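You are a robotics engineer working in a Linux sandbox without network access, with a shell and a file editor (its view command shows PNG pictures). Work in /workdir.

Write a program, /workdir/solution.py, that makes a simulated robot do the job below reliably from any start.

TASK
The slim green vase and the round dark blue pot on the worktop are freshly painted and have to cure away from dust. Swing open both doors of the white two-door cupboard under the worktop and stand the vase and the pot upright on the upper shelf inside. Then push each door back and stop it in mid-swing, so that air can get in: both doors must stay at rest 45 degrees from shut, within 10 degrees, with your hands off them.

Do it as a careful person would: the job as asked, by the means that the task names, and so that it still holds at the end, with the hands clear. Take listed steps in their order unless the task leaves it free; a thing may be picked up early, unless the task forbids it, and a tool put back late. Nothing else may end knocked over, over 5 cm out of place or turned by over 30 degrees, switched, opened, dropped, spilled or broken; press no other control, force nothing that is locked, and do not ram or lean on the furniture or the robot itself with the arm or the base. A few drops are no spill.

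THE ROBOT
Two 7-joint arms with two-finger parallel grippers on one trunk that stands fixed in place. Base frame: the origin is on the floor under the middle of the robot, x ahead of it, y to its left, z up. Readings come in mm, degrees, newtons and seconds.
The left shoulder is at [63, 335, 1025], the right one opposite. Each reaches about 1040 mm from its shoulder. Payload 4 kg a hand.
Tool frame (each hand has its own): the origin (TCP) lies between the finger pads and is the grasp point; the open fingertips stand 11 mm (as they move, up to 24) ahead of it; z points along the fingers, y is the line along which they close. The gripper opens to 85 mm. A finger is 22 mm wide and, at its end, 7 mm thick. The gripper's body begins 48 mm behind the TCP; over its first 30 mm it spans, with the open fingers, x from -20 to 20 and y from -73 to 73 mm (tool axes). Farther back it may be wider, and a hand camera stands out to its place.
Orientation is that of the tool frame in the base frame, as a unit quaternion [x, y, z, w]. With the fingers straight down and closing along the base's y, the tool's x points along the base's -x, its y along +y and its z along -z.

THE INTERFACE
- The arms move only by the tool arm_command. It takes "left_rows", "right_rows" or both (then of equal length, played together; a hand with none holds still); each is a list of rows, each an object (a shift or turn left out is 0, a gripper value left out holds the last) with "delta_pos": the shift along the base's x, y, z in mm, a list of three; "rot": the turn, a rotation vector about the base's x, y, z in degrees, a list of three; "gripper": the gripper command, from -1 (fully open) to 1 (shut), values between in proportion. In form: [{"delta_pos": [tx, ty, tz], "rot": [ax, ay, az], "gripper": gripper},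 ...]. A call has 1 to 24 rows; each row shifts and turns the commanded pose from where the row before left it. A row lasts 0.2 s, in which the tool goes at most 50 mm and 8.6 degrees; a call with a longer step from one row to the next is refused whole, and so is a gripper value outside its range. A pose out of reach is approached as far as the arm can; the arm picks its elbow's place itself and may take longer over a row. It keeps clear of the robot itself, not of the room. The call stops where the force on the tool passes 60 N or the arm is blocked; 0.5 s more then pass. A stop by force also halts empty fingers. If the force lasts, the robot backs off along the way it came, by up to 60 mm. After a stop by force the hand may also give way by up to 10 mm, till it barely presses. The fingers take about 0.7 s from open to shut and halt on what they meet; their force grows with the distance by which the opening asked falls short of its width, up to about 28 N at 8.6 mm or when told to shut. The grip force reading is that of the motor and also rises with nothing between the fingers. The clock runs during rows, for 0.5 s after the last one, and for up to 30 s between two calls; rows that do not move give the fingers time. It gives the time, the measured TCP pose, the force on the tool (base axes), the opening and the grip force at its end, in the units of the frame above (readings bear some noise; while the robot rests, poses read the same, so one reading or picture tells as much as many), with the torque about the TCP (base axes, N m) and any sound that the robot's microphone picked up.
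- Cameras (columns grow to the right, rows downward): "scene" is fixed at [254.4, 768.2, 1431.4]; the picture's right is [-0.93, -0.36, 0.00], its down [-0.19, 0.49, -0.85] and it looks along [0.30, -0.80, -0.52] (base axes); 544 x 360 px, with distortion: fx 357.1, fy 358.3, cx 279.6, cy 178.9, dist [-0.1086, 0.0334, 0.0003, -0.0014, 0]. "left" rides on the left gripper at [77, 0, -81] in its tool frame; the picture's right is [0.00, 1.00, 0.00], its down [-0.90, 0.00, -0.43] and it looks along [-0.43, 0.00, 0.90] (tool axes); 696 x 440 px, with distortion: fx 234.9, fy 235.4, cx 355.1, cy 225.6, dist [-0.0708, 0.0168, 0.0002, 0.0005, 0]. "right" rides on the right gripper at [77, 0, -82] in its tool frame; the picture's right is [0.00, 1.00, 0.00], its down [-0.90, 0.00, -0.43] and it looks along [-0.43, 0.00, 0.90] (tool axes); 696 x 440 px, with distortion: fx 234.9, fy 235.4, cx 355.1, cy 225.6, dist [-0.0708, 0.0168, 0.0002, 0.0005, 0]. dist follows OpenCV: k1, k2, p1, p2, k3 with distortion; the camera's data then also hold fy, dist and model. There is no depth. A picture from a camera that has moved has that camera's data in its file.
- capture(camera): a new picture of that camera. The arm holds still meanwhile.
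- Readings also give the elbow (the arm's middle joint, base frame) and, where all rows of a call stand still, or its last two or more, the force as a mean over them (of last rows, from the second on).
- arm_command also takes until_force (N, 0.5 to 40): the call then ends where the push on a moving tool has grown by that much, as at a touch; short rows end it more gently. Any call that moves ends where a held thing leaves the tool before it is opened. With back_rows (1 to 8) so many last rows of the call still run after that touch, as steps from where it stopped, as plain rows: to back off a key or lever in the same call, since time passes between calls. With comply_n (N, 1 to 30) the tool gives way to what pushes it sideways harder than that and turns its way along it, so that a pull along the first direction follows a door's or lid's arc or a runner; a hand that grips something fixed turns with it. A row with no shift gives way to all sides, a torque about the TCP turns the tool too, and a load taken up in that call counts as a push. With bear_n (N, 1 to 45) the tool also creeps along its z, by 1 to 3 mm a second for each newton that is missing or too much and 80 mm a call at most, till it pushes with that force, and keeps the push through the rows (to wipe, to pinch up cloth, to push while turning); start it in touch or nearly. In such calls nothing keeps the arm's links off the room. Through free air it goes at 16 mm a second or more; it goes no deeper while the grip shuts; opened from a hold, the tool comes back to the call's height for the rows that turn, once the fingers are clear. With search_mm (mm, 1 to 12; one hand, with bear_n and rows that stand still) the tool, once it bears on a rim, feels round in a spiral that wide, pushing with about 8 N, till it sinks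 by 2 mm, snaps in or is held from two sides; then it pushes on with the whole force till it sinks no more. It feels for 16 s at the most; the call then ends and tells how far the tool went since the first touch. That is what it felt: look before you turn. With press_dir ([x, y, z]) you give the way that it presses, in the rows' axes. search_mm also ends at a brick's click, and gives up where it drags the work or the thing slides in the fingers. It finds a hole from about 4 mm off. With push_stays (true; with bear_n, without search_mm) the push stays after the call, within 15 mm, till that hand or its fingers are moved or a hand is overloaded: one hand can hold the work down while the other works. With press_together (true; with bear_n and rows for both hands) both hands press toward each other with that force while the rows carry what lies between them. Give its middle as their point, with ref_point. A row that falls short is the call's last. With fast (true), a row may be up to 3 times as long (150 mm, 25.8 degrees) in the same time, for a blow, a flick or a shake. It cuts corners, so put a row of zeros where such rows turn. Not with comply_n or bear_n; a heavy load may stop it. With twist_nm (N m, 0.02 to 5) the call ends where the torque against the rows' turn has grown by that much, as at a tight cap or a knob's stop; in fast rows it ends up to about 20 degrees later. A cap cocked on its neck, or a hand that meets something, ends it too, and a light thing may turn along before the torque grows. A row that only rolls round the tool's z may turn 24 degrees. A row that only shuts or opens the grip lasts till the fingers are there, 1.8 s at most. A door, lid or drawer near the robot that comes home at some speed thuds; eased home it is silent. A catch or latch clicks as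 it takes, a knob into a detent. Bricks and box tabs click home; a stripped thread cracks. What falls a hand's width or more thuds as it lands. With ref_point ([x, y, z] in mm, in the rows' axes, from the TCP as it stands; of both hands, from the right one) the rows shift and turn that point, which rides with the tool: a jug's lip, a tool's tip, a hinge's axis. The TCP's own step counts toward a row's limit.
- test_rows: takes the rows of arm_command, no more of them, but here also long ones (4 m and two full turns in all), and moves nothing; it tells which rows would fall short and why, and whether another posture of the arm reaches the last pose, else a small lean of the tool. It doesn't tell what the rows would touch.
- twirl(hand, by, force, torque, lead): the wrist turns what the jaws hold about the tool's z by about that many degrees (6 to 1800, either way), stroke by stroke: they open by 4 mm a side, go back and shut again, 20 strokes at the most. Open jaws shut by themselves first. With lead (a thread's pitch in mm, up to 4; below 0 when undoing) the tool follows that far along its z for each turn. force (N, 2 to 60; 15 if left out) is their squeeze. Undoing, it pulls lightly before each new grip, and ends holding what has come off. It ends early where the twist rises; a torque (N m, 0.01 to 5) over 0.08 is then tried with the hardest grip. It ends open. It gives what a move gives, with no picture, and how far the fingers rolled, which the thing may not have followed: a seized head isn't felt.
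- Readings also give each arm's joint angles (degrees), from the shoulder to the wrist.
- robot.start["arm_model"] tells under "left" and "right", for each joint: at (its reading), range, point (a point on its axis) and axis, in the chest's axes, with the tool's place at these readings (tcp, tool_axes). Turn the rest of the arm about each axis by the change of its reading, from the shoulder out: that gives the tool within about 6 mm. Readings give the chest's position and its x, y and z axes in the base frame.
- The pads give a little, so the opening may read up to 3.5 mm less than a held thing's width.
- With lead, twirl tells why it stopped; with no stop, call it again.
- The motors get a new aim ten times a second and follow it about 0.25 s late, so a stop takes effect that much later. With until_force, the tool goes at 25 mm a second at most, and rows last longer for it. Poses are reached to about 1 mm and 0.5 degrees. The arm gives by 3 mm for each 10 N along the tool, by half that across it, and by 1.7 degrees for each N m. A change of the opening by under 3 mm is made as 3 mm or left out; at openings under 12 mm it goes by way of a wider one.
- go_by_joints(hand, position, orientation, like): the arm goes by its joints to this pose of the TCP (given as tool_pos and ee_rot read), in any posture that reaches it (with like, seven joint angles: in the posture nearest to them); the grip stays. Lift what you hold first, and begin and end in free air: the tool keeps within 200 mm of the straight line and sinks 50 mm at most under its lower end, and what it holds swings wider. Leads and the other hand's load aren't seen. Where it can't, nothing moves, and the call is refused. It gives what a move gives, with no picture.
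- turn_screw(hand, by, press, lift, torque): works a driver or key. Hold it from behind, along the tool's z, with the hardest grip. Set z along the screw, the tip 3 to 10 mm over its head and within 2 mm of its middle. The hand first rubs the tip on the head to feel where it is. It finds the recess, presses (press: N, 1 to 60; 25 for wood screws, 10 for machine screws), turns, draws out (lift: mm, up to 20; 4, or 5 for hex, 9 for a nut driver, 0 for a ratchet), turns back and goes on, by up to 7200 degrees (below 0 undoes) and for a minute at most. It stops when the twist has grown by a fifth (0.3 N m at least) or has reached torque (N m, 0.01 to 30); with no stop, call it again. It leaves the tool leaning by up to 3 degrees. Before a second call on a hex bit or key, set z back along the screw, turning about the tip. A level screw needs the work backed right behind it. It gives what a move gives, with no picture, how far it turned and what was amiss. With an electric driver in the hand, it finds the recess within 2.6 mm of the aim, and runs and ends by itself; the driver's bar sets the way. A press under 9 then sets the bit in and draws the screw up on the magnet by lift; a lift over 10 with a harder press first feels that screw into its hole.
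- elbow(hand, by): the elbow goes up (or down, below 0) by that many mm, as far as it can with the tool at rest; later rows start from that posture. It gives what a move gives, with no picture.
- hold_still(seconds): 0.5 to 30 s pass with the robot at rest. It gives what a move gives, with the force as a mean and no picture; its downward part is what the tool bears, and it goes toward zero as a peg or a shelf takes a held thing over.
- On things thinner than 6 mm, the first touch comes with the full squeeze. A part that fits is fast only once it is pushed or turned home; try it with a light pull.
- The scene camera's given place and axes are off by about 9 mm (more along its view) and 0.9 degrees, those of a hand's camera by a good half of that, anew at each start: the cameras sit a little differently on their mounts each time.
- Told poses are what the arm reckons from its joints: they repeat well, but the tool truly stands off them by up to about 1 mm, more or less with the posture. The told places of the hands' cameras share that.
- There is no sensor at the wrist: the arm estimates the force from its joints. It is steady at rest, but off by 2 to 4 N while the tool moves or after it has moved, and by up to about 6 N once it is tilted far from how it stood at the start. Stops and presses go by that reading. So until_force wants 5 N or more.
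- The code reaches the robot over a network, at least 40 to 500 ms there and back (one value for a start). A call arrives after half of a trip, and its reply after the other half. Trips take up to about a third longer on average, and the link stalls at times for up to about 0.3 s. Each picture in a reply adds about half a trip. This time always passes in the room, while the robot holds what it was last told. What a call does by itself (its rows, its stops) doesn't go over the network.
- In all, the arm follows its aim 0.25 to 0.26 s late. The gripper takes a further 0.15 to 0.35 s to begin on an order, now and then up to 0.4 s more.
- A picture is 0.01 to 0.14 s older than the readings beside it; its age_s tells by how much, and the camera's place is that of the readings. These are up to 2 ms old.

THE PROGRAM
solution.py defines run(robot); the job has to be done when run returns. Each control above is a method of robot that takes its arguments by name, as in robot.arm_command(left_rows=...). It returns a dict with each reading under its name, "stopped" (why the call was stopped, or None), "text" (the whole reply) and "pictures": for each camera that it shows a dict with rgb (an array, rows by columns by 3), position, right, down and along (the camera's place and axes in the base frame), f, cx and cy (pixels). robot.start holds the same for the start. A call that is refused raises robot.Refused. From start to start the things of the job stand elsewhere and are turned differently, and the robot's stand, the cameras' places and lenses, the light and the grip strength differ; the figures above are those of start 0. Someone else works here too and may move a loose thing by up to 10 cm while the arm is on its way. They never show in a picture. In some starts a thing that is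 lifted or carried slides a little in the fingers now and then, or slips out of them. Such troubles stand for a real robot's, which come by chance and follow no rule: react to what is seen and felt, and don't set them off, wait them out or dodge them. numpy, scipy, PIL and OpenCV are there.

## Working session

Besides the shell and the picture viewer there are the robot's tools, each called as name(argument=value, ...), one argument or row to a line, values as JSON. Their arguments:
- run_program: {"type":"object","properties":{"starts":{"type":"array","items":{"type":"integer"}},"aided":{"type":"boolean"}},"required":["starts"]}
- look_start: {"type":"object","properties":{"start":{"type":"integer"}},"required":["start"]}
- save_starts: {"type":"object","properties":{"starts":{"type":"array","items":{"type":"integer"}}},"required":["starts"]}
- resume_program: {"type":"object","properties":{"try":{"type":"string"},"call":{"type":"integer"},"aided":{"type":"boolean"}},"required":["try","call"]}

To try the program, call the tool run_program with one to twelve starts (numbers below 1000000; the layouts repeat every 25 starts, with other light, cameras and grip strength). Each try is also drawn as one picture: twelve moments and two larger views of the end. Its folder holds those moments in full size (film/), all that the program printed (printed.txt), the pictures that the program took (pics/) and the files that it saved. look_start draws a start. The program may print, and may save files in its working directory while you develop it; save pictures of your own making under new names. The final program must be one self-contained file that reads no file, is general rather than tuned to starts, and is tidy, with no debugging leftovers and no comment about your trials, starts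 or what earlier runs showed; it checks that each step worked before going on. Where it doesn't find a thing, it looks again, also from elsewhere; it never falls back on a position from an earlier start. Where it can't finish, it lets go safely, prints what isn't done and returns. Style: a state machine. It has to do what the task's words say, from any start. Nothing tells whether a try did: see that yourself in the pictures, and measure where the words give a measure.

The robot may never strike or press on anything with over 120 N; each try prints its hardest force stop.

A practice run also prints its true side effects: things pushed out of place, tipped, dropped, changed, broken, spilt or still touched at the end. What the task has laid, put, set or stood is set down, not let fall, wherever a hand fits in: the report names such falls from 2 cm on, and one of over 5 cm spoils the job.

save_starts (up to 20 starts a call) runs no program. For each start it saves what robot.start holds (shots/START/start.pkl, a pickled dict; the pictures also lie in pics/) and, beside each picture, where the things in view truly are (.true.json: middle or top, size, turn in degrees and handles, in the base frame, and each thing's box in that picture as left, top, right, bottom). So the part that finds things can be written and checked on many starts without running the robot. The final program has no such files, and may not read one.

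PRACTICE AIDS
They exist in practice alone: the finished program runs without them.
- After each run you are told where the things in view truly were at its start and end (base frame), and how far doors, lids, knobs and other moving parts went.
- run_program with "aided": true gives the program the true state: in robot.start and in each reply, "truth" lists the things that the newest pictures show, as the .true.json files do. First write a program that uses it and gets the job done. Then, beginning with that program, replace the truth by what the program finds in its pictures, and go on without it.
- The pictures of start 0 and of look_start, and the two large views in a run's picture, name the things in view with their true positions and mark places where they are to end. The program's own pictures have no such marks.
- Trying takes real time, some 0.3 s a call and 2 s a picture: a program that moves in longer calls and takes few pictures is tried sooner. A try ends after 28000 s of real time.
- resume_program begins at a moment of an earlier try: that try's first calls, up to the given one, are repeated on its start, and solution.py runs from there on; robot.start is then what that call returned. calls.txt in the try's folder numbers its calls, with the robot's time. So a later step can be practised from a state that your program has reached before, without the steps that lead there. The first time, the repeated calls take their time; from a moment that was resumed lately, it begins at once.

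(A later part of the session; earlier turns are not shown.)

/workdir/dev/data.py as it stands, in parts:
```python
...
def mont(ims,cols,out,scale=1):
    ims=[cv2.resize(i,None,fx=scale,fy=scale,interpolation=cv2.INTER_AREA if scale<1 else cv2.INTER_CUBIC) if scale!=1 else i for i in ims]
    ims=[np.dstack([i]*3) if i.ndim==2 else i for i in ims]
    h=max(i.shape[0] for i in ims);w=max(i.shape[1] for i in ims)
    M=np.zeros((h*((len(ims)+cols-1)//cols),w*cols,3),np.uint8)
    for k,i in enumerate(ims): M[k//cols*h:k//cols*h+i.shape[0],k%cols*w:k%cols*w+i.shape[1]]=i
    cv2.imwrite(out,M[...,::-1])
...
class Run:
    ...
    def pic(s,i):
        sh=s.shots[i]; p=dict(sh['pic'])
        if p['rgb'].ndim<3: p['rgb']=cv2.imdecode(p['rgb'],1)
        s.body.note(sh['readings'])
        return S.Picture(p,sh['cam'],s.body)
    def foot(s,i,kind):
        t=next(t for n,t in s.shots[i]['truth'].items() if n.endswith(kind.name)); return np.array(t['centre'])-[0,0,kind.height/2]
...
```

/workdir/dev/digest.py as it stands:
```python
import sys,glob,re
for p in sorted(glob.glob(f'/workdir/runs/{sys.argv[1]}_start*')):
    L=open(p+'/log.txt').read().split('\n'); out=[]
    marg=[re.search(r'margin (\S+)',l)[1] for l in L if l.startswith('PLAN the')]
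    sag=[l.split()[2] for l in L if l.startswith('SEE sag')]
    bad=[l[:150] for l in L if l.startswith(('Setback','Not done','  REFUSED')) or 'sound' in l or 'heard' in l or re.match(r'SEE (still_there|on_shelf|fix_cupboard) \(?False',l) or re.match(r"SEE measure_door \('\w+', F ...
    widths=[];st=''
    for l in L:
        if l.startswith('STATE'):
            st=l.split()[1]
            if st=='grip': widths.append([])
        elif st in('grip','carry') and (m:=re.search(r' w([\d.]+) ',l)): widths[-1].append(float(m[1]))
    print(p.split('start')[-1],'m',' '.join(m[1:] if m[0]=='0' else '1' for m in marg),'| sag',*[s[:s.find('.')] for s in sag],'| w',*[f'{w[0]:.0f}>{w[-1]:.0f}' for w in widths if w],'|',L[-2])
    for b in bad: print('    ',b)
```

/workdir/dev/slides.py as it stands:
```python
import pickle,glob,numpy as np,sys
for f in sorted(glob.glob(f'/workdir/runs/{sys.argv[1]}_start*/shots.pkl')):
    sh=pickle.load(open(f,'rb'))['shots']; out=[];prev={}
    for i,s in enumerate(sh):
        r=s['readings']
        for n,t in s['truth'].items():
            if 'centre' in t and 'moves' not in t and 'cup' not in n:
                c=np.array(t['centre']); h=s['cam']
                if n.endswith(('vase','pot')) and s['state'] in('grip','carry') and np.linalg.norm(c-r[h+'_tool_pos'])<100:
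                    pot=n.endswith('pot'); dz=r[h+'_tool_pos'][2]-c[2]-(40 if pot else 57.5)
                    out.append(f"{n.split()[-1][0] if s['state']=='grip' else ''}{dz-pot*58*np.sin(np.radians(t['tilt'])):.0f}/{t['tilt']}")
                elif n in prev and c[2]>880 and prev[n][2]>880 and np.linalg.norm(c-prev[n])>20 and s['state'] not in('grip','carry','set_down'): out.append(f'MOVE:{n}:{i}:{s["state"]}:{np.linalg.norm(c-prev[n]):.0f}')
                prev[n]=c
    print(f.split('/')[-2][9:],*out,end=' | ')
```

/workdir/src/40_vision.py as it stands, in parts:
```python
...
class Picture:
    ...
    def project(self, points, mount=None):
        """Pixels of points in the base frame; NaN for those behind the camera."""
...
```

run_program(
  starts=[122,123,124,115,125,126,127,128,129,130,131,133],
  aided=true,
)

```text
start 122: the program ran to its end; ended at 402 s after 155 calls; force stops 0; side effects: none; picture: runs/017_start122/film.png
truly, at the start (base frame, mm): left paint cupboard door middle [707.0, 253.0, 490.0], turned to 0.0 degrees (shut 0.0, open 108.0); right paint cupboard door middle [707.0, -195.0, 490.0], turned to 0.0 degrees (shut 0.0, open 108.0); poured vase middle [835.0, -181.0, 945.0], turned 2.0 degrees; marbled pot middle [872.0, -51.0, 920.0], turned -164.0 degrees
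truly, at the end (base frame, mm): left paint cupboard door middle [547.0, 312.0, 490.0], turned to 44.7 degrees (shut 0.0, open 108.0); right paint cupboard door middle [545.0, -255.0, 490.0], turned to 45.1 degrees (shut 0.0, open 108.0); poured vase middle [835.0, -9.0, 575.0], turned 10.0 degrees; marbled pot middle [823.0, 232.0, 550.0], turned -169.0 degrees
truly, parts that move: left paint cupboard door turns from 0 (shut) to 108 (open) degrees: 0 at the start, 0 to 97.2 on the way, 44.7 at the end; right paint cupboard door turns from 0 (shut) to 108 (open) degrees: 0 at the start, 0 to 95.7 on the way, 45.1 at the end; kitchen scale tare button slides from 0 (shut) to 2 (open) mm: -0 at the start, -0 to -0 on the way, -0 at the end
The left door stands at 43.5 degrees.
The right door stands at 45.0 degrees.
The job is done.

start 123: the program ran to its end; ended at 367 s after 149 calls; force stops 0; side effects: none; picture: runs/017_start123/film.png
truly, at the start (base frame, mm): left paint cupboard door middle [657.0, 503.0, 490.0], turned to 0.0 degrees (shut 0.0, open 108.0); right paint cupboard door middle [657.0, 55.0, 490.0], turned to 0.0 degrees (shut 0.0, open 108.0); poured vase middle [727.0, 263.0, 945.0], turned -142.0 degrees; marbled pot middle [889.0, 146.0, 920.0], turned 66.0 degrees
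truly, at the end (base frame, mm): left paint cupboard door middle [498.0, 561.0, 490.0], turned to 44.3 degrees (shut 0.0, open 108.0); right paint cupboard door middle [495.0, -5.0, 490.0], turned to 45.2 degrees (shut 0.0, open 108.0); poured vase middle [781.0, 565.0, 575.0], turned -125.0 degrees; marbled pot middle [773.0, 48.0, 550.0], turned 57.0 degrees
truly, parts that move: left paint cupboard door turns from 0 (shut) to 108 (open) degrees: 0 at the start, 0 to 96.7 on the way, 44.3 at the end; right paint cupboard door turns from 0 (shut) to 108 (open) degrees: 0 at the start, 0 to 96.5 on the way, 45.2 at the end; kitchen scale tare button slides from 0 (shut) to 2 (open) mm: -0 at the start, -0 to -0 on the way, -0 at the end
The left door stands at 43.8 degrees.
The right door stands at 45.0 degrees.
The job is done.

start 124: the program ran to its end; ended at 380 s after 149 calls; force stops 0; side effects: none; picture: runs/017_start124/film.png
truly, at the start (base frame, mm): left paint cupboard door middle [757.0, 253.0, 490.0], turned to 0.0 degrees (shut 0.0, open 108.0); right paint cupboard door middle [757.0, -195.0, 490.0], turned to 0.0 degrees (shut 0.0, open 108.0); poured vase middle [803.0, -189.0, 945.0], turned 92.0 degrees; marbled pot middle [850.0, -33.0, 920.0], turned 0.0 degrees
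truly, at the end (base frame, mm): left paint cupboard door middle [598.0, 311.0, 490.0], turned to 44.3 degrees (shut 0.0, open 108.0); right paint cupboard door middle [594.0, -256.0, 490.0], turned to 45.6 degrees (shut 0.0, open 108.0); poured vase middle [886.0, -6.0, 575.0], turned 99.0 degrees; top paint cupboard shelf top [1030.0, 29.0, 500.0], turned -90.0 degrees; marbled pot middle [868.0, 301.0, 550.0], turned -25.0 degrees
truly, parts that move: left paint cupboard door turns from 0 (shut) to 108 (open) degrees: 0 at the start, 0 to 96.6 on the way, 44.3 at the end; right paint cupboard door turns from 0 (shut) to 108 (open) degrees: 0 at the start, 0 to 96.7 on the way, 45.6 at the end; kitchen scale tare button slides from 0 (shut) to 2 (open) mm: -0 at the start, -0 to -0 on the way, -0 at the end; second supply chest drawer slides from 0 (shut) to 445 (open) mm: 0 at the start, 0 to 0 on the way, 0 at the end; top supply chest drawer slides from 0 (shut) to 445 (open) mm: 0 at the start, 0 to 0 on the way, 0 at the end; third supply chest drawer slides from 0 (shut) to 445 (open) mm: 0 at the start, 0 to 0 on the way, 0 at the end
The left door stands at 44.0 degrees.
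The right door stands at 45.2 degrees.
The job is done.

start 115: the program ran to its end; ended at 376 s after 150 calls; force stops 0; side effects: none; picture: runs/017_start115/film.png
truly, at the start (base frame, mm): left paint cupboard door middle [707.0, 253.0, 490.0], turned to 0.0 degrees (shut 0.0, open 108.0); right paint cupboard door middle [707.0, -195.0, 490.0], turned to 0.0 degrees (shut 0.0, open 108.0); poured vase middle [713.0, -228.0, 945.0], turned 168.0 degrees; marbled pot middle [850.0, -58.0, 920.0], turned 49.0 degrees
truly, at the end (base frame, mm): left paint cupboard door middle [547.0, 311.0, 490.0], turned to 44.5 degrees (shut 0.0, open 108.0); right paint cupboard door middle [546.0, -254.0, 490.0], turned to 44.7 degrees (shut 0.0, open 108.0); poured vase middle [834.0, -37.0, 575.0], turned 155.0 degrees; marbled pot middle [826.0, 110.0, 550.0], turned 90.0 degrees
truly, parts that move: left paint cupboard door turns from 0 (shut) to 108 (open) degrees: 0 at the start, 0 to 96.9 on the way, 44.5 at the end; right paint cupboard door turns from 0 (shut) to 108 (open) degrees: 0 at the start, 0 to 96 on the way, 44.7 at the end; top supply chest drawer slides from 0 (shut) to 445 (open) mm: 0 at the start, 0 to 0 on the way, 0 at the end; kitchen scale tare button slides from 0 (shut) to 2 (open) mm: -0 at the start, -0 to -0 on the way, -0 at the end
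The left door stands at 44.0 degrees.
The right door stands at 45.0 degrees.
The job is done.

start 125: the program ran to its end; ended at 364 s after 149 calls; force stops 0; side effects: none; picture: runs/017_start125/film.png
truly, at the start (base frame, mm): left paint cupboard door middle [657.0, 3.0, 490.0], turned to 0.0 degrees (shut 0.0, open 108.0); right paint cupboard door middle [657.0, -445.0, 490.0], turned to 0.0 degrees (shut 0.0, open 108.0); poured vase middle [773.0, -236.0, 945.0], turned -84.0 degrees; marbled pot middle [888.0, -110.0, 920.0], turned 8.0 degrees; kitchen scale tare button middle [784.0, 30.0, 889.0], slid to -0.0 (shut 0.0, open 2.0); kitchen scale middle [870.0, 85.0, 879.0], turned -90.0 degrees; mixing cup middle [770.0, 330.0, 917.0], turned 0.0 degrees
truly, at the end (base frame, mm): left paint cupboard door middle [498.0, 61.0, 490.0], turned to 44.4 degrees (shut 0.0, open 108.0); right paint cupboard door middle [497.0, -504.0, 490.0], turned to 44.6 degrees (shut 0.0, open 108.0); poured vase middle [779.0, -150.0, 575.0], turned -61.0 degrees; top paint cupboard shelf top [930.0, -221.0, 500.0], turned -90.0 degrees; marbled pot middle [785.0, 70.0, 550.0], turned 31.0 degrees
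truly, parts that move: left paint cupboard door turns from 0 (shut) to 108 (open) degrees: 0 at the start, 0 to 97 on the way, 44.4 at the end; right paint cupboard door turns from 0 (shut) to 108 (open) degrees: 0 at the start, 0 to 95.8 on the way, 44.6 at the end; kitchen scale tare button slides from 0 (shut) to 2 (open) mm: -0 at the start, -0 to -0 on the way, -0 at the end; top supply chest drawer slides from 0 (shut) to 445 (open) mm: 0 at the start, 0 to 0 on the way, 0 at the end; second supply chest drawer slides from 0 (shut) to 445 (open) mm: 0 at the start, 0 to 0 on the way, 0 at the end; third supply chest drawer slides from 0 (shut) to 445 (open) mm: 0 at the start, 0 to 0 on the way, 0 at the end
The left door stands at 44.2 degrees.
The right door stands at 44.5 degrees.
The job is done.

start 126: the program ran to its end; ended at 398 s after 155 calls; force stops 0; side effects: none; picture: runs/017_start126/film.png
truly, at the start (base frame, mm): left paint cupboard door middle [657.0, 103.0, 490.0], turned to 0.0 degrees (shut 0.0, open 108.0); right paint cupboard door middle [657.0, -345.0, 490.0], turned to 0.0 degrees (shut 0.0, open 108.0); poured vase middle [670.0, -244.0, 945.0], turned -131.0 degrees; marbled pot middle [882.0, -220.0, 920.0], turned -172.0 degrees; kitchen scale tare button middle [784.0, -33.0, 889.0], slid to -0.0 (shut 0.0, open 2.0); kitchen scale middle [870.0, 22.0, 879.0], turned -90.0 degrees
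truly, at the end (base frame, mm): left paint cupboard door middle [497.0, 161.0, 490.0], turned to 44.5 degrees (shut 0.0, open 108.0); right paint cupboard door middle [494.0, -406.0, 490.0], turned to 45.7 degrees (shut 0.0, open 108.0); poured vase middle [778.0, 54.0, 575.0], turned -60.0 degrees; top paint cupboard shelf top [930.0, -121.0, 500.0], turned -90.0 degrees; marbled pot middle [783.0, -98.0, 550.0], turned -141.0 degrees
truly, parts that move: left paint cupboard door turns from 0 (shut) to 108 (open) degrees: 0 at the start, 0 to 96.7 on the way, 44.5 at the end; right paint cupboard door turns from 0 (shut) to 108 (open) degrees: 0 at the start, 0 to 96.2 on the way, 45.7 at the end; kitchen scale tare button slides from 0 (shut) to 2 (open) mm: -0 at the start, -0 to -0 on the way, -0 at the end; top supply chest drawer slides from 0 (shut) to 445 (open) mm: 0 at the start, 0 to 0 on the way, 0 at the end; second supply chest drawer slides from 0 (shut) to 445 (open) mm: 0 at the start, 0 to 0 on the way, 0 at the end; third supply chest drawer slides from 0 (shut) to 445 (open) mm: 0 at the start, 0 to 0 on the way, 0 at the end
The left door stands at 44.2 degrees.
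The right door stands at 45.5 degrees.
The job is done.

start 127: the program ran to its end; ended at 515 s after 185 calls; force stops 0; side effects: none; picture: runs/017_start127/film.png
truly, at the start (base frame, mm): left paint cupboard door middle [657.0, 3.0, 490.0], turned to 0.0 degrees (shut 0.0, open 108.0); right paint cupboard door middle [657.0, -445.0, 490.0], turned to 0.0 degrees (shut 0.0, open 108.0); poured vase middle [874.0, -138.0, 945.0], turned -37.0 degrees; marbled pot middle [676.0, -253.0, 920.0], turned -177.0 degrees; kitchen scale tare button middle [784.0, 63.0, 889.0], slid to -0.0 (shut 0.0, open 2.0); kitchen scale middle [870.0, 118.0, 879.0], turned -90.0 degrees
truly, at the end (base frame, mm): left paint cupboard door middle [497.0, 61.0, 490.0], turned to 44.5 degrees (shut 0.0, open 108.0); right paint cupboard door middle [494.0, -506.0, 490.0], turned to 45.6 degrees (shut 0.0, open 108.0); poured vase middle [874.0, -138.0, 945.0], turned -37.0 degrees; top paint cupboard shelf top [930.0, -221.0, 500.0], turned -90.0 degrees; marbled pot middle [781.0, -78.0, 550.0], turned -116.0 degrees
truly, parts that move: left paint cupboard door turns from 0 (shut) to 108 (open) degrees: 0 at the start, 0 to 96.8 on the way, 44.5 at the end; right paint cupboard door turns from 0 (shut) to 108 (open) degrees: 0 at the start, 0 to 95.9 on the way, 45.6 at the end; kitchen scale tare button slides from 0 (shut) to 2 (open) mm: -0 at the start, -0 to -0 on the way, -0 at the end; top supply chest drawer slides from 0 (shut) to 445 (open) mm: 0 at the start, 0 to 0 on the way, 0 at the end
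Setback in APPROACH: the vase has been moved
Setback in APPROACH: the vase has been moved
Setback in APPROACH: the vase has been moved
Setback in APPROACH: the vase has been moved
Setback in APPROACH: the vase has been moved
Setback in APPROACH: the vase has been moved
Setback in APPROACH: the vase has been moved
The left door stands at 44.5 degrees.
The right door stands at 45.0 degrees.
Not done: stand the vase on the upper shelf

start 128: the program ran to its end; ended at 438 s after 152 calls; force stops 0; side effects: none; picture: runs/017_start128/film.png
truly, at the start (base frame, mm): left paint cupboard door middle [657.0, 403.0, 490.0], turned to 0.0 degrees (shut 0.0, open 108.0); right paint cupboard door middle [657.0, -45.0, 490.0], turned to 0.0 degrees (shut 0.0, open 108.0); poured vase middle [868.0, 221.0, 945.0], turned 60.0 degrees; marbled pot middle [693.0, 250.0, 920.0], turned 0.0 degrees; kitchen scale tare button middle [727.0, 345.0, 889.0], slid to -0.0 (shut 0.0, open 2.0); rinse tub middle [773.0, -50.0, 930.0], turned 0.0 degrees
truly, at the end (base frame, mm): left paint cupboard door middle [497.0, 461.0, 490.0], turned to 44.4 degrees (shut 0.0, open 108.0); right paint cupboard door middle [494.0, -106.0, 490.0], turned to 45.5 degrees (shut 0.0, open 108.0); poured vase middle [746.0, -28.0, 575.0], turned 22.0 degrees; top paint cupboard shelf top [930.0, 179.0, 500.0], turned -90.0 degrees; marbled pot middle [781.0, 118.0, 550.0], turned -49.0 degrees
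truly, parts that move: left paint cupboard door turns from 0 (shut) to 108 (open) degrees: 0 at the start, 0 to 96.9 on the way, 44.4 at the end; right paint cupboard door turns from 0 (shut) to 108 (open) degrees: 0 at the start, 0 to 96.3 on the way, 45.5 at the end; kitchen scale tare button slides from 0 (shut) to 2 (open) mm: -0 at the start, -0 to -0 on the way, -0 at the end; top supply chest drawer slides from 0 (shut) to 445 (open) mm: 0 at the start, 0 to 0 on the way, 0 at the end
The left door stands at 43.8 degrees.
The right door stands at 45.5 degrees.
The job is done.

start 129: the program ran to its end; ended at 410 s after 145 calls; force stops 0; side effects: none; picture: runs/017_start129/film.png
truly, at the start (base frame, mm): left paint cupboard door middle [707.0, 253.0, 490.0], turned to 0.0 degrees (shut 0.0, open 108.0); right paint cupboard door middle [707.0, -195.0, 490.0], turned to 0.0 degrees (shut 0.0, open 108.0); poured vase middle [733.0, -105.0, 945.0], turned -30.0 degrees; marbled pot middle [755.0, 52.0, 920.0], turned -104.0 degrees
truly, at the end (base frame, mm): left paint cupboard door middle [547.0, 311.0, 490.0], turned to 44.5 degrees (shut 0.0, open 108.0); right paint cupboard door middle [544.0, -256.0, 490.0], turned to 45.6 degrees (shut 0.0, open 108.0); poured vase middle [825.0, 51.0, 575.0], turned -41.0 degrees; marbled pot middle [830.0, -221.0, 550.0], turned -94.0 degrees
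truly, parts that move: left paint cupboard door turns from 0 (shut) to 108 (open) degrees: 0 at the start, 0 to 96.8 on the way, 44.5 at the end; right paint cupboard door turns from 0 (shut) to 108 (open) degrees: 0 at the start, 0 to 95.8 on the way, 45.6 at the end; kitchen scale tare button slides from 0 (shut) to 2 (open) mm: -0 at the start, -0 to -0 on the way, -0 at the end; top supply chest drawer slides from 0 (shut) to 445 (open) mm: 0 at the start, 0 to 0 on the way, 0 at the end
The left door stands at 44.5 degrees.
The right door stands at 45.8 degrees.
The job is done.

start 130: the program ran to its end; ended at 357 s after 148 calls; force stops 0; side effects: none; picture: runs/017_start130/film.png
truly, at the start (base frame, mm): left paint cupboard door middle [757.0, 253.0, 490.0], turned to 0.0 degrees (shut 0.0, open 108.0); right paint cupboard door middle [757.0, -195.0, 490.0], turned to 0.0 degrees (shut 0.0, open 108.0); poured vase middle [779.0, -145.0, 945.0], turned 175.0 degrees; marbled pot middle [793.0, 104.0, 920.0], turned -67.0 degrees
truly, at the end (base frame, mm): left paint cupboard door middle [597.0, 312.0, 490.0], turned to 44.6 degrees (shut 0.0, open 108.0); right paint cupboard door middle [595.0, -255.0, 490.0], turned to 45.2 degrees (shut 0.0, open 108.0); poured vase middle [878.0, -53.0, 575.0], turned 169.0 degrees; marbled pot middle [882.0, 150.0, 550.0], turned -75.0 degrees
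truly, parts that move: left paint cupboard door turns from 0 (shut) to 108 (open) degrees: 0 at the start, 0 to 96.8 on the way, 44.6 at the end; right paint cupboard door turns from 0 (shut) to 108 (open) degrees: 0 at the start, 0 to 95.5 on the way, 45.2 at the end; kitchen scale tare button slides from 0 (shut) to 2 (open) mm: -0 at the start, -0 to -0 on the way, -0 at the end; top supply chest drawer slides from 0 (shut) to 445 (open) mm: 0 at the start, 0 to 0 on the way, 0 at the end; second supply chest drawer slides from 0 (shut) to 445 (open) mm: 0 at the start, 0 to 0 on the way, 0 at the end
The left door stands at 44.2 degrees.
The right door stands at 45.0 degrees.
The job is done.

start 131: the program ran to its end; ended at 401 s after 147 calls; force stops 0; side effects: none; picture: runs/017_start131/film.png
truly, at the start (base frame, mm): left paint cupboard door middle [707.0, 303.0, 490.0], turned to 0.0 degrees (shut 0.0, open 108.0); right paint cupboard door middle [707.0, -145.0, 490.0], turned to 0.0 degrees (shut 0.0, open 108.0); poured vase middle [724.0, 59.0, 945.0], turned 122.0 degrees; marbled pot middle [800.0, 195.0, 920.0], turned 0.0 degrees
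truly, at the end (base frame, mm): left paint cupboard door middle [547.0, 361.0, 490.0], turned to 44.4 degrees (shut 0.0, open 108.0); right paint cupboard door middle [545.0, -205.0, 490.0], turned to 45.1 degrees (shut 0.0, open 108.0); poured vase middle [830.0, 50.0, 575.0], turned 115.0 degrees; marbled pot middle [828.0, -113.0, 550.0], turned -15.0 degrees
truly, parts that move: left paint cupboard door turns from 0 (shut) to 108 (open) degrees: 0 at the start, 0 to 96.4 on the way, 44.4 at the end; right paint cupboard door turns from 0 (shut) to 108 (open) degrees: 0 at the start, 0 to 97.1 on the way, 45.1 at the end; kitchen scale tare button slides from 0 (shut) to 2 (open) mm: -0 at the start, -0 to -0 on the way, -0 at the end; top supply chest drawer slides from 0 (shut) to 445 (open) mm: 0 at the start, 0 to 0 on the way, 0 at the end; second supply chest drawer slides from 0 (shut) to 445 (open) mm: 0 at the start, 0 to 0 on the way, 0 at the end
The left door stands at 44.0 degrees.
The right door stands at 45.0 degrees.
The job is done.

start 133: the program ran to its end; ended at 418 s after 155 calls; force stops 0; side effects: none; picture: runs/017_start133/film.png
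truly, at the start (base frame, mm): left paint cupboard door middle [604.0, 254.0, 490.0], turned to 0.0 degrees (shut 0.0, open 108.0); right paint cupboard door middle [921.0, -63.0, 490.0], turned to 0.0 degrees (shut 0.0, open 108.0); poured vase middle [810.0, 144.0, 945.0], turned -174.0 degrees; marbled pot middle [884.0, 246.0, 920.0], turned -44.0 degrees; mixing cup middle [453.0, 566.0, 917.0], turned 45.0 degrees; kitchen scale tare button middle [762.0, 276.0, 889.0], slid to -0.0 (shut 0.0, open 2.0)
truly, at the end (base frame, mm): left paint cupboard door middle [449.0, 183.0, 490.0], turned to 44.5 degrees (shut 0.0, open 108.0); right paint cupboard door middle [849.0, -220.0, 490.0], turned to 45.2 degrees (shut 0.0, open 108.0); poured vase middle [740.0, 297.0, 575.0], turned -172.0 degrees; top paint cupboard shelf top [955.0, 289.0, 500.0], turned -45.0 degrees; marbled pot middle [641.0, 385.0, 550.0], turned -24.0 degrees; sponge middle [177.0, 841.0, 886.0]
truly, parts that move: left paint cupboard door turns from 0 (shut) to 108 (open) degrees: 0 at the start, 0 to 78.8 on the way, 44.5 at the end; right paint cupboard door turns from 0 (shut) to 108 (open) degrees: 0 at the start, 0 to 89.3 on the way, 45.2 at the end; kitchen scale tare button slides from 0 (shut) to 2 (open) mm: -0 at the start, -0 to -0 on the way, -0 at the end; top supply chest drawer slides from 0 (shut) to 445 (open) mm: 0 at the start, 0 to 0 on the way, 0 at the end; second supply chest drawer slides from 0 (shut) to 445 (open) mm: 0 at the start, 0 to 0 on the way, 0 at the end; third supply chest drawer slides from 0 (shut) to 445 (open) mm: 0 at the start, 0 to 0 on the way, 0 at the end
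The left door stands at 44.5 degrees.
The right door stands at 45.0 degrees.
The job is done.
```

```bash
cd /workdir && python3 dev/digest.py 017 | grep -v 'has been moved'; python3 dev/slides.py 017; echo; grep -E "pic#|SEE scan|PLAN the vase" runs/017_start127/log.txt | sed -E "s/left:.*right:[0-9.]+//; s/'(tub|pot)': array\(\[[^]]*\]\),?//g" | cut -c1-130 | sed -n '4,5p;13,28p'; cd dev; cat > t_v.py <<'EOF'
import data,numpy as np,cv2
S=data.S
r=data.Run('/workdir/runs/017_start127')
ims=[]
for i in (11,12):
    p=r.pic(i); im=p.rgb.astype(np.uint8).copy(); ims.append(im)
c=r.pic(11).project(r.foot(11,S.VASE)+[0,0,60]).astype(int)
ims[0]=cv2.resize(ims[0][max(c[1]-55,0):c[1]+55,max(c[0]-85,0):c[0]+85],None,fx=4,fy=4,interpolation=cv2.INTER_CUBIC)
data.mont(ims,2,'/tmp/m.png',0.9)
EOF
python3 t_v.py
```

```text
115 m 1 1 1 1 .86 .83 1 1 | sag 0 -1 2 4 | w 41>41 11>9 | cpu 64
122 m .99 1 1 1 .88 .79 1 1 | sag -2 -2 0 4 | w 41>40 11>10 | cpu 61
     SEE measure_door ('right', False, np.float64(45.25)) 0.0s
123 m 1 1 1 .99 .78 .75 1 1 | sag -2 3 2 4 | w 41>41 12>11 | cpu 96
124 m 1 1 1 1 .88 .81 1 1 | sag -0 0 4 2 | w 40>40 11>11 | cpu 66
125 m .94 1 1 .99 .88 .67 1 1 | sag 2 31 1 3 | w 40>42 11>9 | cpu 62
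126 m 1 1 1 1 .87 .70 1 1 | sag 13 -1 1 2 | w 40>40 11>9 | cpu 96
127 m .94 1 1 1 .87 .69 .76 .78 .65 .77 .87 .89 1 .99 | sag 2 4 | w 12>9 | cpu 121
     SEE measure_door ('right', False, np.float64(95.75)) 0.0s
     SEE measure_door ('left', False, np.float64(44.25)) 0.0s
     Not done: stand the vase on the upper shelf
128 m 1 1 1 1 .79 .73 1 1 | sag 1 -2 6 8 | w 41>41 12>10 | cpu 132
     SEE measure_door ('right', False, np.float64(45.25)) 0.0s
129 m 1 1 1 1 .88 .89 1 1 | sag -0 -2 1 3 | w 41>40 11>8 | cpu 67
130 m 1 1 1 1 .88 .76 1 1 | sag -1 -1 7 12 | w 40>40 10>8 | cpu 55
131 m 1 1 1 1 .88 .84 1 1 | sag 1 19 0 0 | w 40>40 11>8 | cpu 64
133 m 1 1 1 .30 1 .88 .81 .98 1 | sag -2 13 0 3 | w 41>41 11>9 | cpu 92
115 v-1/0 -1/0 p1/1 -0/1 | 122 v-1/1 -1/1 p-7/4 -4/4 | 123 v-2/0 -2/0 p1/3 0/4 | 124 v0/1 0/0 p-1/1 -1/1 | 125 v5/1 4/1 p-5/4 -6/4 | 126 v-1/1 -1/0 p-4/4 -6/6 | 127 p-6/6 -7/7 | 128 v1/1 -1/1 p-2/3 -2/5 | 129 v-1/1 -0/2 p-10/9 -9/9 | 130 v-0/1 0/0 p-3/5 -2/5 | 131 v-1/0 -2/0 p-4/4 -4/4 | 133 v-2/0 -2/1 p-8/6 -6/5 | 
SEE scan_worktop (['vase', 'pot'], {'vase': array([ 872.8, -142.1,  870. ]), }) 1.0s
  22 pic#6 left  vase:([874.0, -138.0, 945.0], 0) pot:([676.0, -253.0, 920.0], 0)
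  74 pic#12 left  vase:([874.0, -138.0, 945.0], 0) pot:([676.0, -253.0, 920.0], 0)
SEE scan_worktop ([], {'vase': array([ 820.9, -177.7,  870. ]),  }) 0.1s
SEE scan_worktop (['vase'], {'vase': array([ 873.3, -140.4,  870. ]),  }) 0.2s
  78 pic#13 scene  vase:([874.0, -138.0, 945.0], 0) pot:([676.0, -253.0, 920.0], 0)
SEE scan_worktop (['vase', 'pot'], {'vase': array([ 820.7, -178.1,  870. ]),  }) 0.5s
PLAN the vase right margin 0.69 merit 0.55 7.5s {'slant': -1.8, 'pitch': 25, 'lift': 52, 'out_u': -139, 'out_share': 1.2, 'shelf_u
  81 pic#14 right  vase:([874.0, -138.0, 945.0], 0) pot:([676.0, -253.0, 920.0], 0)
SEE scan_worktop (['pot'], {'vase': array([ 820.7, -178.1,  870. ]),  }) 0.2s
SEE scan_worktop (['vase'], {'vase': array([ 872.7, -142. ,  870. ]),  }) 0.1s
  86 pic#15 scene  vase:([874.0, -138.0, 945.0], 0) pot:([676.0, -253.0, 920.0], 0)
SEE scan_worktop (['vase', 'pot'], {'vase': array([ 820.5, -177.8,  870. ]),  }) 0.6s
PLAN the vase left margin 0.76 merit 0.61 8.1s {'slant': -16, 'pitch': 23, 'lift': 30, 'out_u': -125, 'out_share': 1.0, 'shelf_u':
  90 pic#16 left  vase:([874.0, -138.0, 945.0], 0) pot:([676.0, -253.0, 920.0], 0)
SEE scan_worktop (['pot'], {'vase': array([ 820.5, -177.8,  870. ]),  }) 0.3s
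SEE scan_worktop (['vase'], {'vase': array([ 873.9, -140.4,  870. ]),  }) 0.3s
  94 pic#17 scene  vase:([874.0, -138.0, 945.0], 0) pot:([676.0, -253.0, 920.0], 0)
```

View /tmp/m.png

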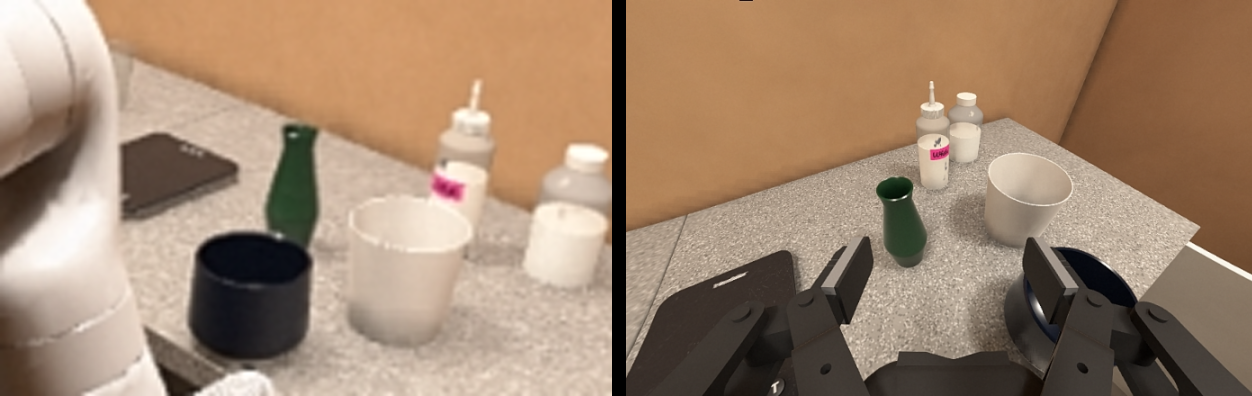

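```bash
cd /workdir && wc -l src/*.py && cat src/60_job.py src/55_lookout.py
```

```text
  144 src/10_head.py
  320 src/20_model.py
  122 src/30_ways.py
  247 src/40_vision.py
   12 src/41_doors.py
  150 src/42_things.py
  125 src/50_moves.py
   93 src/55_lookout.py
  347 src/60_job.py
 1560 total


# ---------------------------------------------------------------- the job

class State(Enum):
    FIND_CUPBOARD = auto()
    SURVEY = auto()
    CHOOSE = auto()
    PULL_DOOR = auto()
    SWING_DOOR = auto()
    FIND_THING = auto()
    APPROACH = auto()
    GRIP = auto()
    CARRY = auto()
    SET_DOWN = auto()
    CHECK_SHELF = auto()
    CHECK_DOORS = auto()
    PUT_BACK = auto()
    RECOVER = auto()
    FINISH = auto()


@dataclass(eq=False)
class Goal:
    text: str
    door: str = None
    angle: float = None
    kind: Kind = None
    tries: int = 0
    done: bool = False


class Job:
    """Each state is the method of its name: it does one step, checks it and gives the next state."""

    MOST_TRIES = 7
    DOOR_TOLERANCE = 4.0

    def __init__(self, robot):
        self.robot = robot
        self.body = Body(robot)
        self.room, self.planner, self.lookout = self.body.room, self.body.planner, Lookout(self.body)
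        self.goals = [Goal(f"open the {door} door", door, WIDE_OPEN) for door in HANDS]
        self.goals += [Goal(f"stand the {kind.name} on the upper shelf", kind=kind) for kind in (VASE, POT)]
        self.goals += [Goal(f"leave the {door} door at {AIRING:.0f} degrees", door, AIRING) for door in HANDS]
        self.goal = self.plan = None
        self.retreat = None       # frees the hand that is at work if its step fails
        self.load = None          # while a thing is held: its foot in the tool's frame
        self.surveyed = self.doors_checked = False
        self.setbacks = Counter()

    def run(self):
        state = State.FIND_CUPBOARD
        while state is not State.FINISH:
            try:
                state = getattr(self, state.name.lower())()
            except (Setback, self.robot.Refused, ValueError) as trouble:
                print(f"Setback in {state.name}: {trouble}")
                state = self.after_setback(state)
        undone = [goal.text for goal in self.goals if not goal.done]
        print("Not done: " + "; ".join(undone) if undone else "The job is done.")

    def after_setback(self, state):
        self.setbacks[state] += 1
        if state is State.FIND_CUPBOARD or max(self.setbacks[State.PUT_BACK], self.setbacks[State.RECOVER]) > 5:
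            return State.FINISH
        return State.RECOVER if self.load is None else State.PUT_BACK

    # -- getting to know the room

    def find_cupboard(self):
        pictures = [Picture(data, camera, self.body) for camera, data in self.robot.start["pictures"].items()]
        for turn in (0, 20, -40, None):
            if self.lookout.fix_cupboard(pictures, cupboard_guesses(pictures)):
                return State.SURVEY
            if turn is not None:
                for hand in HANDS:
                    self.body.play(hand, [{"delta_pos": [-5, 0, 6], "rot": [0, -1, SIDE[hand] * turn / 6]}] * 6)
                pictures = pictures + [self.body.picture(camera) for camera in self.body.mounts]
        raise Setback("the cupboard is not in sight")

    def survey(self):
        lookout = self.lookout
        pictures = [lookout.look([hand], [20, SIDE[hand] * 40, 840], 560, -SIDE[hand] * 20, (48, 64)) for hand in HANDS]
        pictures.append(self.body.picture("scene"))
        lookout.fix_cupboard(lookout.shut_views + pictures, [self.room.cupboard])
        lookout.scan_worktop(pictures, (VASE, POT))
        lookout.find_tub(pictures)
        self.surveyed = True
        return State.CHOOSE

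    def choose(self):
        if not self.surveyed and self.setbacks[State.SURVEY] < 3:
            return State.SURVEY
        self.goal = next((goal for goal in self.goals if not goal.done and goal.tries < self.MOST_TRIES), None)
        if self.goal is None:
            return State.FINISH if self.doors_checked else State.CHECK_DOORS
        self.goal.tries += 1
        if self.goal.kind:
            return State.FIND_THING
        return State.PULL_DOOR if self.room.doors[self.goal.door] < AJAR - 6 else State.SWING_DOOR

    # -- the doors

    def pull_door(self):
        body, room, door = self.body, self.room, self.goal.door
        plan = self.planner.best(f"the {door} handle", [handle_way(hand, room, door) for hand in nearest_first(SIDE[door])])
        hand = plan.hand
        body.begin(plan)
        if not any(room.doors.values()):
            self.lookout.fix_cupboard(self.lookout.shut_views + [body.picture(hand)], [room.cupboard])
        legs = self.planner.adjust(plan).legs

        def let_go():
            body.set_opening(hand, HANDLE_OPENING)
            body.follow(hand, off_handle(body.pose(hand)))

        body.set_opening(hand, HANDLE_OPENING)
        self.retreat = let_go
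        body.follow(hand, np.vstack([legs["ready"], legs["reach"]]))
        if not HANDLE_WIDTH[0] < body.set_opening(hand, 0, comply_n=5) < HANDLE_WIDTH[1]:
            raise Setback(f"the {door} handle is not between the fingers")
        try:
            body.follow(hand, legs["pull"], 15)
        finally:
            angle = room.cupboard.door_angle_at(door, body.tcp(hand), -HANDLE_OUT - 5)
            room.doors[door] = angle if angle > SELF_CLOSING else 0.0
        if body.width(hand) < HANDLE_WIDTH[0]:
            raise Setback(f"the {door} handle has slipped out")
        let_go()
        self.retreat = None
        if hand != door:
            body.park(hand)
        return State.SWING_DOOR

    def plan_swing(self, door, wanted):
        """A plan and the angle that it ends at: an opening door stops short where that leaves more room."""
        widest = min(wanted, widest_angle(self.room.cupboard, door))
        found = []
        for end in (widest, widest - 6, widest - 12) if widest > 90 else (widest,):
            ways = [fork_way(hand, self.room, door, end, facing) for hand in nearest_first(SIDE[door]) for facing in (1, -1)]
            with suppress(NoWay):
                found.append((self.planner.best(f"the {door} door's edge", ways), end))
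                if found[-1][0].margin > 0.6:
                    break
        if not found:
            raise NoWay(f"there is no clear way to swing the {door} door")
        return max(found, key=lambda option: option[0].margin)

    def swing_door(self):
        body, room, door = self.body, self.room, self.goal.door
        plan, end = self.plan_swing(door, self.goal.angle)
        hand = plan.hand
        body.begin(plan)
        self.lookout.measure_door(body.picture(hand), door)
        legs = self.planner.adjust(plan).legs

        def let_go():
            body.set_opening(hand, FULL_OPENING)
            pose = body.pose(hand)
            pose[2] = legs["leave"][-1, 2]
            body.follow(hand, pose, 30)

        self.retreat = let_go
        body.follow(hand, np.vstack([legs["ready"], legs["reach"][:2]]))
        body.follow(hand, legs["reach"][-1], until_force=15)
        body.set_opening(hand, FORK_OPENING)
        try:
            body.follow(hand, legs["push"])
        finally:
            room.doors[door] = room.cupboard.door_angle_at(door, body.tcp(hand), DOOR_THICK / 2)
        let_go()
        self.retreat = None
        seen = self.lookout.measure_door(body.picture(hand), door)
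        body.park(*HANDS)
        if not seen and not self.lookout.find_door(door):
            raise Setback(f"the {door} door is not in sight")
        if abs(room.doors[door] - end) > self.DOOR_TOLERANCE:
            raise Setback(f"the {door} door stands at {room.doors[door]:.0f} degrees, not at {end:.0f}")
        self.goal.done = True
        return State.CHOOSE

    def check_doors(self):
        self.doors_checked = True
        self.body.note(self.robot.hold_still(seconds=3))
        for goal in self.goals:
            if goal.angle == AIRING and goal.done and self.lookout.find_door(goal.door):
                print(f"The {goal.door} door stands at {self.room.doors[goal.door]:.1f} degrees.")
                if abs(self.room.doors[goal.door] - AIRING) > self.DOOR_TOLERANCE + 2:
                    goal.done = self.doors_checked = False
        return State.CHOOSE

    # -- the vase and the pot

    def find_thing(self):
        lookout, kind = self.lookout, self.goal.kind
        if self.room.stored(kind):
            return State.CHECK_SHELF
        lookout.scan_worktop([self.body.picture("scene")], (VASE, POT), tolerance=30)
        for v in self.planner.random.permutation([-230, 0, 230]):
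            if kind not in self.room.things:
                lookout.scan_worktop([lookout.look(nearest_first(v), [120, v, TOP_Z + 50])], (VASE, POT))
        if kind not in self.room.things:
            self.goal.tries += 1
            raise Setback(f"the {kind.name} is not in sight")
        return State.APPROACH

    def plan_fetch(self, kind):
        """Where the other thing is in the way, that one goes first."""
        ways = [fetch_way(hand, self.room, kind, aside) for hand in nearest_first(self.room.things[kind][1])
                for aside in ((SIDE[hand], -SIDE[hand]) if kind.grip_aside else (0,))]
        try:
            return self.planner.best(f"the {kind.name}", ways)
        except NoWay:
            self.goals[2], self.goals[3] = self.goals[3], self.goals[2]
            raise

    def sight_again(self):
        """Updates the plan from the hand's picture. Tells whether the thing is still where the plan had it."""
        kind, things = self.goal.kind, self.room.things
        pictures, before = [self.body.picture(self.plan.hand)], things[kind]
        self.lookout.scan_worktop(pictures, [POT if kind is VASE else VASE], tolerance=15)
        if not self.lookout.scan_worktop(pictures, [kind], coverage=0):
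            del things[kind]
            raise Setback(f"the {kind.name} is not where it was")
        if np.linalg.norm(things[kind] - before) > 25:
            return False
        self.plan = self.planner.adjust(self.plan)
        return True

    def approach(self):
        body, kind = self.body, self.goal.kind
        self.plan = self.plan_fetch(kind)
        hand = self.plan.hand
        body.begin(self.plan, kind.opening)
        if not self.sight_again():
            raise Setback(f"the {kind.name} has been moved")
        self.retreat = self.back_off
        body.follow(hand, np.vstack([self.plan.legs["ready"], self.plan.legs["reach"][:2]]), 15)
        if not self.sight_again():
            raise Setback(f"the {kind.name} has been moved")
        body.follow(hand, self.plan.legs["reach"][1:], 10, until_force=10)
        if not self.lookout.still_there(hand, kind) and self.goal.tries <= 3:
            raise Setback(f"the {kind.name} is not between the fingers")
        return State.GRIP

    def holding(self):
        low, high = self.goal.kind.held_width
        return low < self.body.width(self.plan.hand) < high

    def check_hold(self):
        if not self.holding():
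            raise Setback(f"the hand does not hold the {self.goal.kind.name}")

    def held_foot(self):
        return self.body.tcp(self.plan.hand) + self.body.axes(self.plan.hand) @ self.load

    def grip(self):
        body, hand, kind = self.body, self.plan.hand, self.goal.kind
        body.set_opening(hand, 0)
        self.check_hold()
        self.load = (self.room.things.pop(kind) - body.tcp(hand)) @ body.axes(hand)
        body.follow(hand, self.plan.legs["lift"][0], 10)
        self.check_hold()
        if self.lookout.sag(hand, kind, self.held_foot()) > 16:
            raise Setback(f"the {kind.name} has slid in the fingers")
        return State.CARRY

    def carry(self):
        body, hand, legs = self.body, self.plan.hand, self.plan.legs
        for poses in (np.vstack([legs["lift"][-1], legs["out"]]), legs["down"]):
            body.follow(hand, poses, 40)
            self.check_hold()
        extra = np.clip(self.lookout.sag(hand, self.goal.kind, self.held_foot()) - 5, 0, 20)
        body.follow(hand, shifted(np.vstack([legs["down"][-1], legs["in"]]), up=extra), 30)
        self.check_hold()
        return State.SET_DOWN

    def set_down(self):
        body, hand, kind = self.body, self.plan.hand, self.goal.kind
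        body.lower(hand, self.plan.legs["set"][0, 2] - 10)
        if self.held_foot()[2] > SHELF_Z + 30 and self.holding():
            raise Setback(f"the {kind.name} has met something above the shelf")
        self.leave_on_shelf()
        self.goal.done = self.lookout.on_shelf(body.picture(hand), kind)
        body.park(hand)
        return State.CHOOSE if self.goal.done else State.CHECK_SHELF

    def leave_on_shelf(self):
        """Opens the fingers and draws them off the thing and out of the cupboard."""
        body, hand, kind, legs = self.body, self.plan.hand, self.goal.kind, self.plan.legs
        self.room.things[kind] = np.array([*self.held_foot()[:2], SHELF_Z])
        self.load = self.retreat = None
        way = legs["leave"].copy()
        way[:2, :2] += body.tcp(hand)[:2] - legs["set"][0, :2]
        way[:, 2] = np.maximum(way[:, 2], body.tcp(hand)[2])
        body.set_opening(hand, kind.opening)
        body.follow(hand, way, 15)

    def check_shelf(self):
        kind = self.goal.kind
        u, v, z = self.room.cupboard.from_base(self.room.things[kind])
        turn = self.planner.random.uniform(-15, 15)
        picture = self.lookout.look(nearest_first(v), [u, v, z + kind.height / 2], 400, turn, (15, 35))
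        if not self.lookout.on_shelf(picture, kind):
            raise Setback(f"the {kind.name} does not show upright on the shelf")
        self.goal.done = True
        return State.CHOOSE

    # -- getting out of trouble

    def back_off(self):
        """Opens the fingers and draws them up and back from a thing on the worktop."""
        hand, ready, grip = self.plan.hand, self.plan.legs["ready"][0], self.plan.legs["reach"][-1]
        self.body.set_opening(hand, self.goal.kind.opening)
        pose = self.body.pose(hand)
        self.body.follow(hand, pose + np.clip((ready[2] - pose[2]) / (ready[2] - grip[2]), 0, 1) * (ready - grip), 15)

    def put_back(self):
        """Takes a thing back the way it came and sets it down. A hand that has lost it only gets clear."""
        body, hand, legs = self.body, self.plan.hand, self.plan.legs
        if self.holding():
            way = np.vstack([legs[name] for name in ("lift", "out", "down", "in")])
            here = np.linalg.norm(way[:, :3] - body.tcp(hand), axis=1).argmin()
            if here:
                body.follow(hand, way[here - 1::-1], 30)
            body.lower(hand, legs["reach"][-1, 2] - 10)
        u, _, z = self.room.cupboard.from_base(self.held_foot())
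        if u > SHELF_FRONT and z < CEILING_Z:
            self.leave_on_shelf()
        elif u < TOP_FRONT:
            self.retreat = None
        self.load = None
        return State.RECOVER

    def recover(self):
        retreat, self.retreat = self.retreat, None
        if retreat:
            retreat()
        self.body.park(*HANDS)
        if self.goal and self.goal.door:
            self.lookout.measure_door(self.body.picture("scene"), self.goal.door)
        return State.CHOOSE


def run(robot):
    Job(robot).run()


# ---------------------------------------------------------------- keeping the room model up to date

def nearest_first(side):
    return HANDS if side >= 0 else HANDS[::-1]


class Lookout:
    """Takes pictures and writes what they show into the room model."""

    def __init__(self, body):
        self.body, self.room = body, body.room
        self.shut_views = []      # the pictures of the shut cupboard that its place rests on

    def look(self, hands, target, distance=480, turn=0, dips=(45, 70)):
        """A picture of a point in the cupboard's frame, taken with the first of the hands that gets a view."""
        cupboard = self.room.cupboard
        ways = [looking_way(hand, cupboard.to_base(target), distance, cupboard.yaw + turn, dips) for hand in hands]
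        plan = self.body.planner.best("a view", ways)
        self.body.begin(plan)
        picture = self.body.picture(plan.hand)
        self.body.park(plan.hand)
        return picture

    def fix_cupboard(self, pictures, guesses):
        """Fits the shut cupboard and the cameras to the pictures. Tells whether the fit is sure."""
        fit = max((fit_cupboard(pictures, guess) for guess in guesses), key=lambda f: (f.sure, f.support))
        if fit.sure:
            self.room.cupboard, self.shut_views = fit.cupboard, pictures
            for camera, mount in fit.mounts.items():
                self.body.mounts[camera][:] = mount
        return fit.sure

    def worktop(self, us, vs):
        return self.room.cupboard.to_base(grid(np.arange(*us, 8.0), np.arange(*vs, 8.0), TOP_Z))

    def find_tub(self, pictures):
        places = self.worktop((34, 330), (-TOP_END, TOP_END))
        foot = sight_tub(pictures, places, self.worktop((0, 450), (-TOP_END, TOP_END))[::7])
        if foot is not None:
            self.room.things[TUB] = foot

    def scan_worktop(self, pictures, kinds, tolerance=0, coverage=0.45):
        """Looks for things on the worktop and gives those found.

        A known place is changed only by more than the tolerance, and only if enough of the thing shows."""
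        places, found = self.worktop((-10, 450), (-TOP_END, 560)), []
        for kind in kinds:
            known = self.room.things.get(kind)
            sighting = not self.room.stored(kind) and sight_thing(pictures, kind, places, places[::7], known)
            if sighting:
                found.append(kind)
                moved = known is None or np.linalg.norm(sighting.foot - known) > tolerance
                if moved and (known is None or sighting.coverage >= coverage):
                    self.room.things[kind] = sighting.foot
        return found

    def still_there(self, hand, kind):
        """Tells whether a thing stands where it was, from a hand that is close to it."""
        foot = self.room.things[kind]
        sighting = fit_thing([self.body.picture(hand)], kind, foot)
        return sighting.support > 0.45 and np.linalg.norm(sighting.foot - foot) < 14

    def sag(self, hand, kind, foot):
        """How far a held thing hangs under the place that its foot should have; 0 if it does not show."""
        picture = self.body.picture(hand)
        sighting = max((fit_thing([picture], kind, foot - [0, 0, drop], (10, 10, 10, 4, 4)) for drop in (0, 14, 28)),
                       key=lambda s: s.support)
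        return foot[2] - sighting.foot[2] if sighting.support > 0.5 else 0.0

    def on_shelf(self, picture, kind):
        """Tells whether a picture shows the thing standing upright near its place on the shelf."""
        foot, around = self.room.things[kind], np.arange(-48, 49, 6.0)
        ground = self.room.cupboard.to_base(grid(np.arange(50, 400, 20.0), np.arange(-400, 400, 20.0), SHELF_Z))
        sighting = sight_thing([picture], kind, foot + grid(around, around, 0), ground, foot)
        if sighting:
            self.room.things[kind] = sighting.foot
        return bool(sighting)

    def measure_door(self, picture, door):
        """Tells whether a picture shows the door's angle."""
        angle = door_angle(picture, self.room.cupboard, door)
        if angle is not None:
            self.room.doors[door] = angle
        return angle is not None

    def find_door(self, door):
        """Measures a door with the scene camera or else from above. Tells whether that worked."""
        if self.measure_door(self.body.picture("scene"), door):
            return True
        above = [-160, SIDE[door] * 290, DOOR_TOP]
        return self.measure_door(self.look(nearest_first(SIDE[door]), above, 380, dips=(60, 88)), door)
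```

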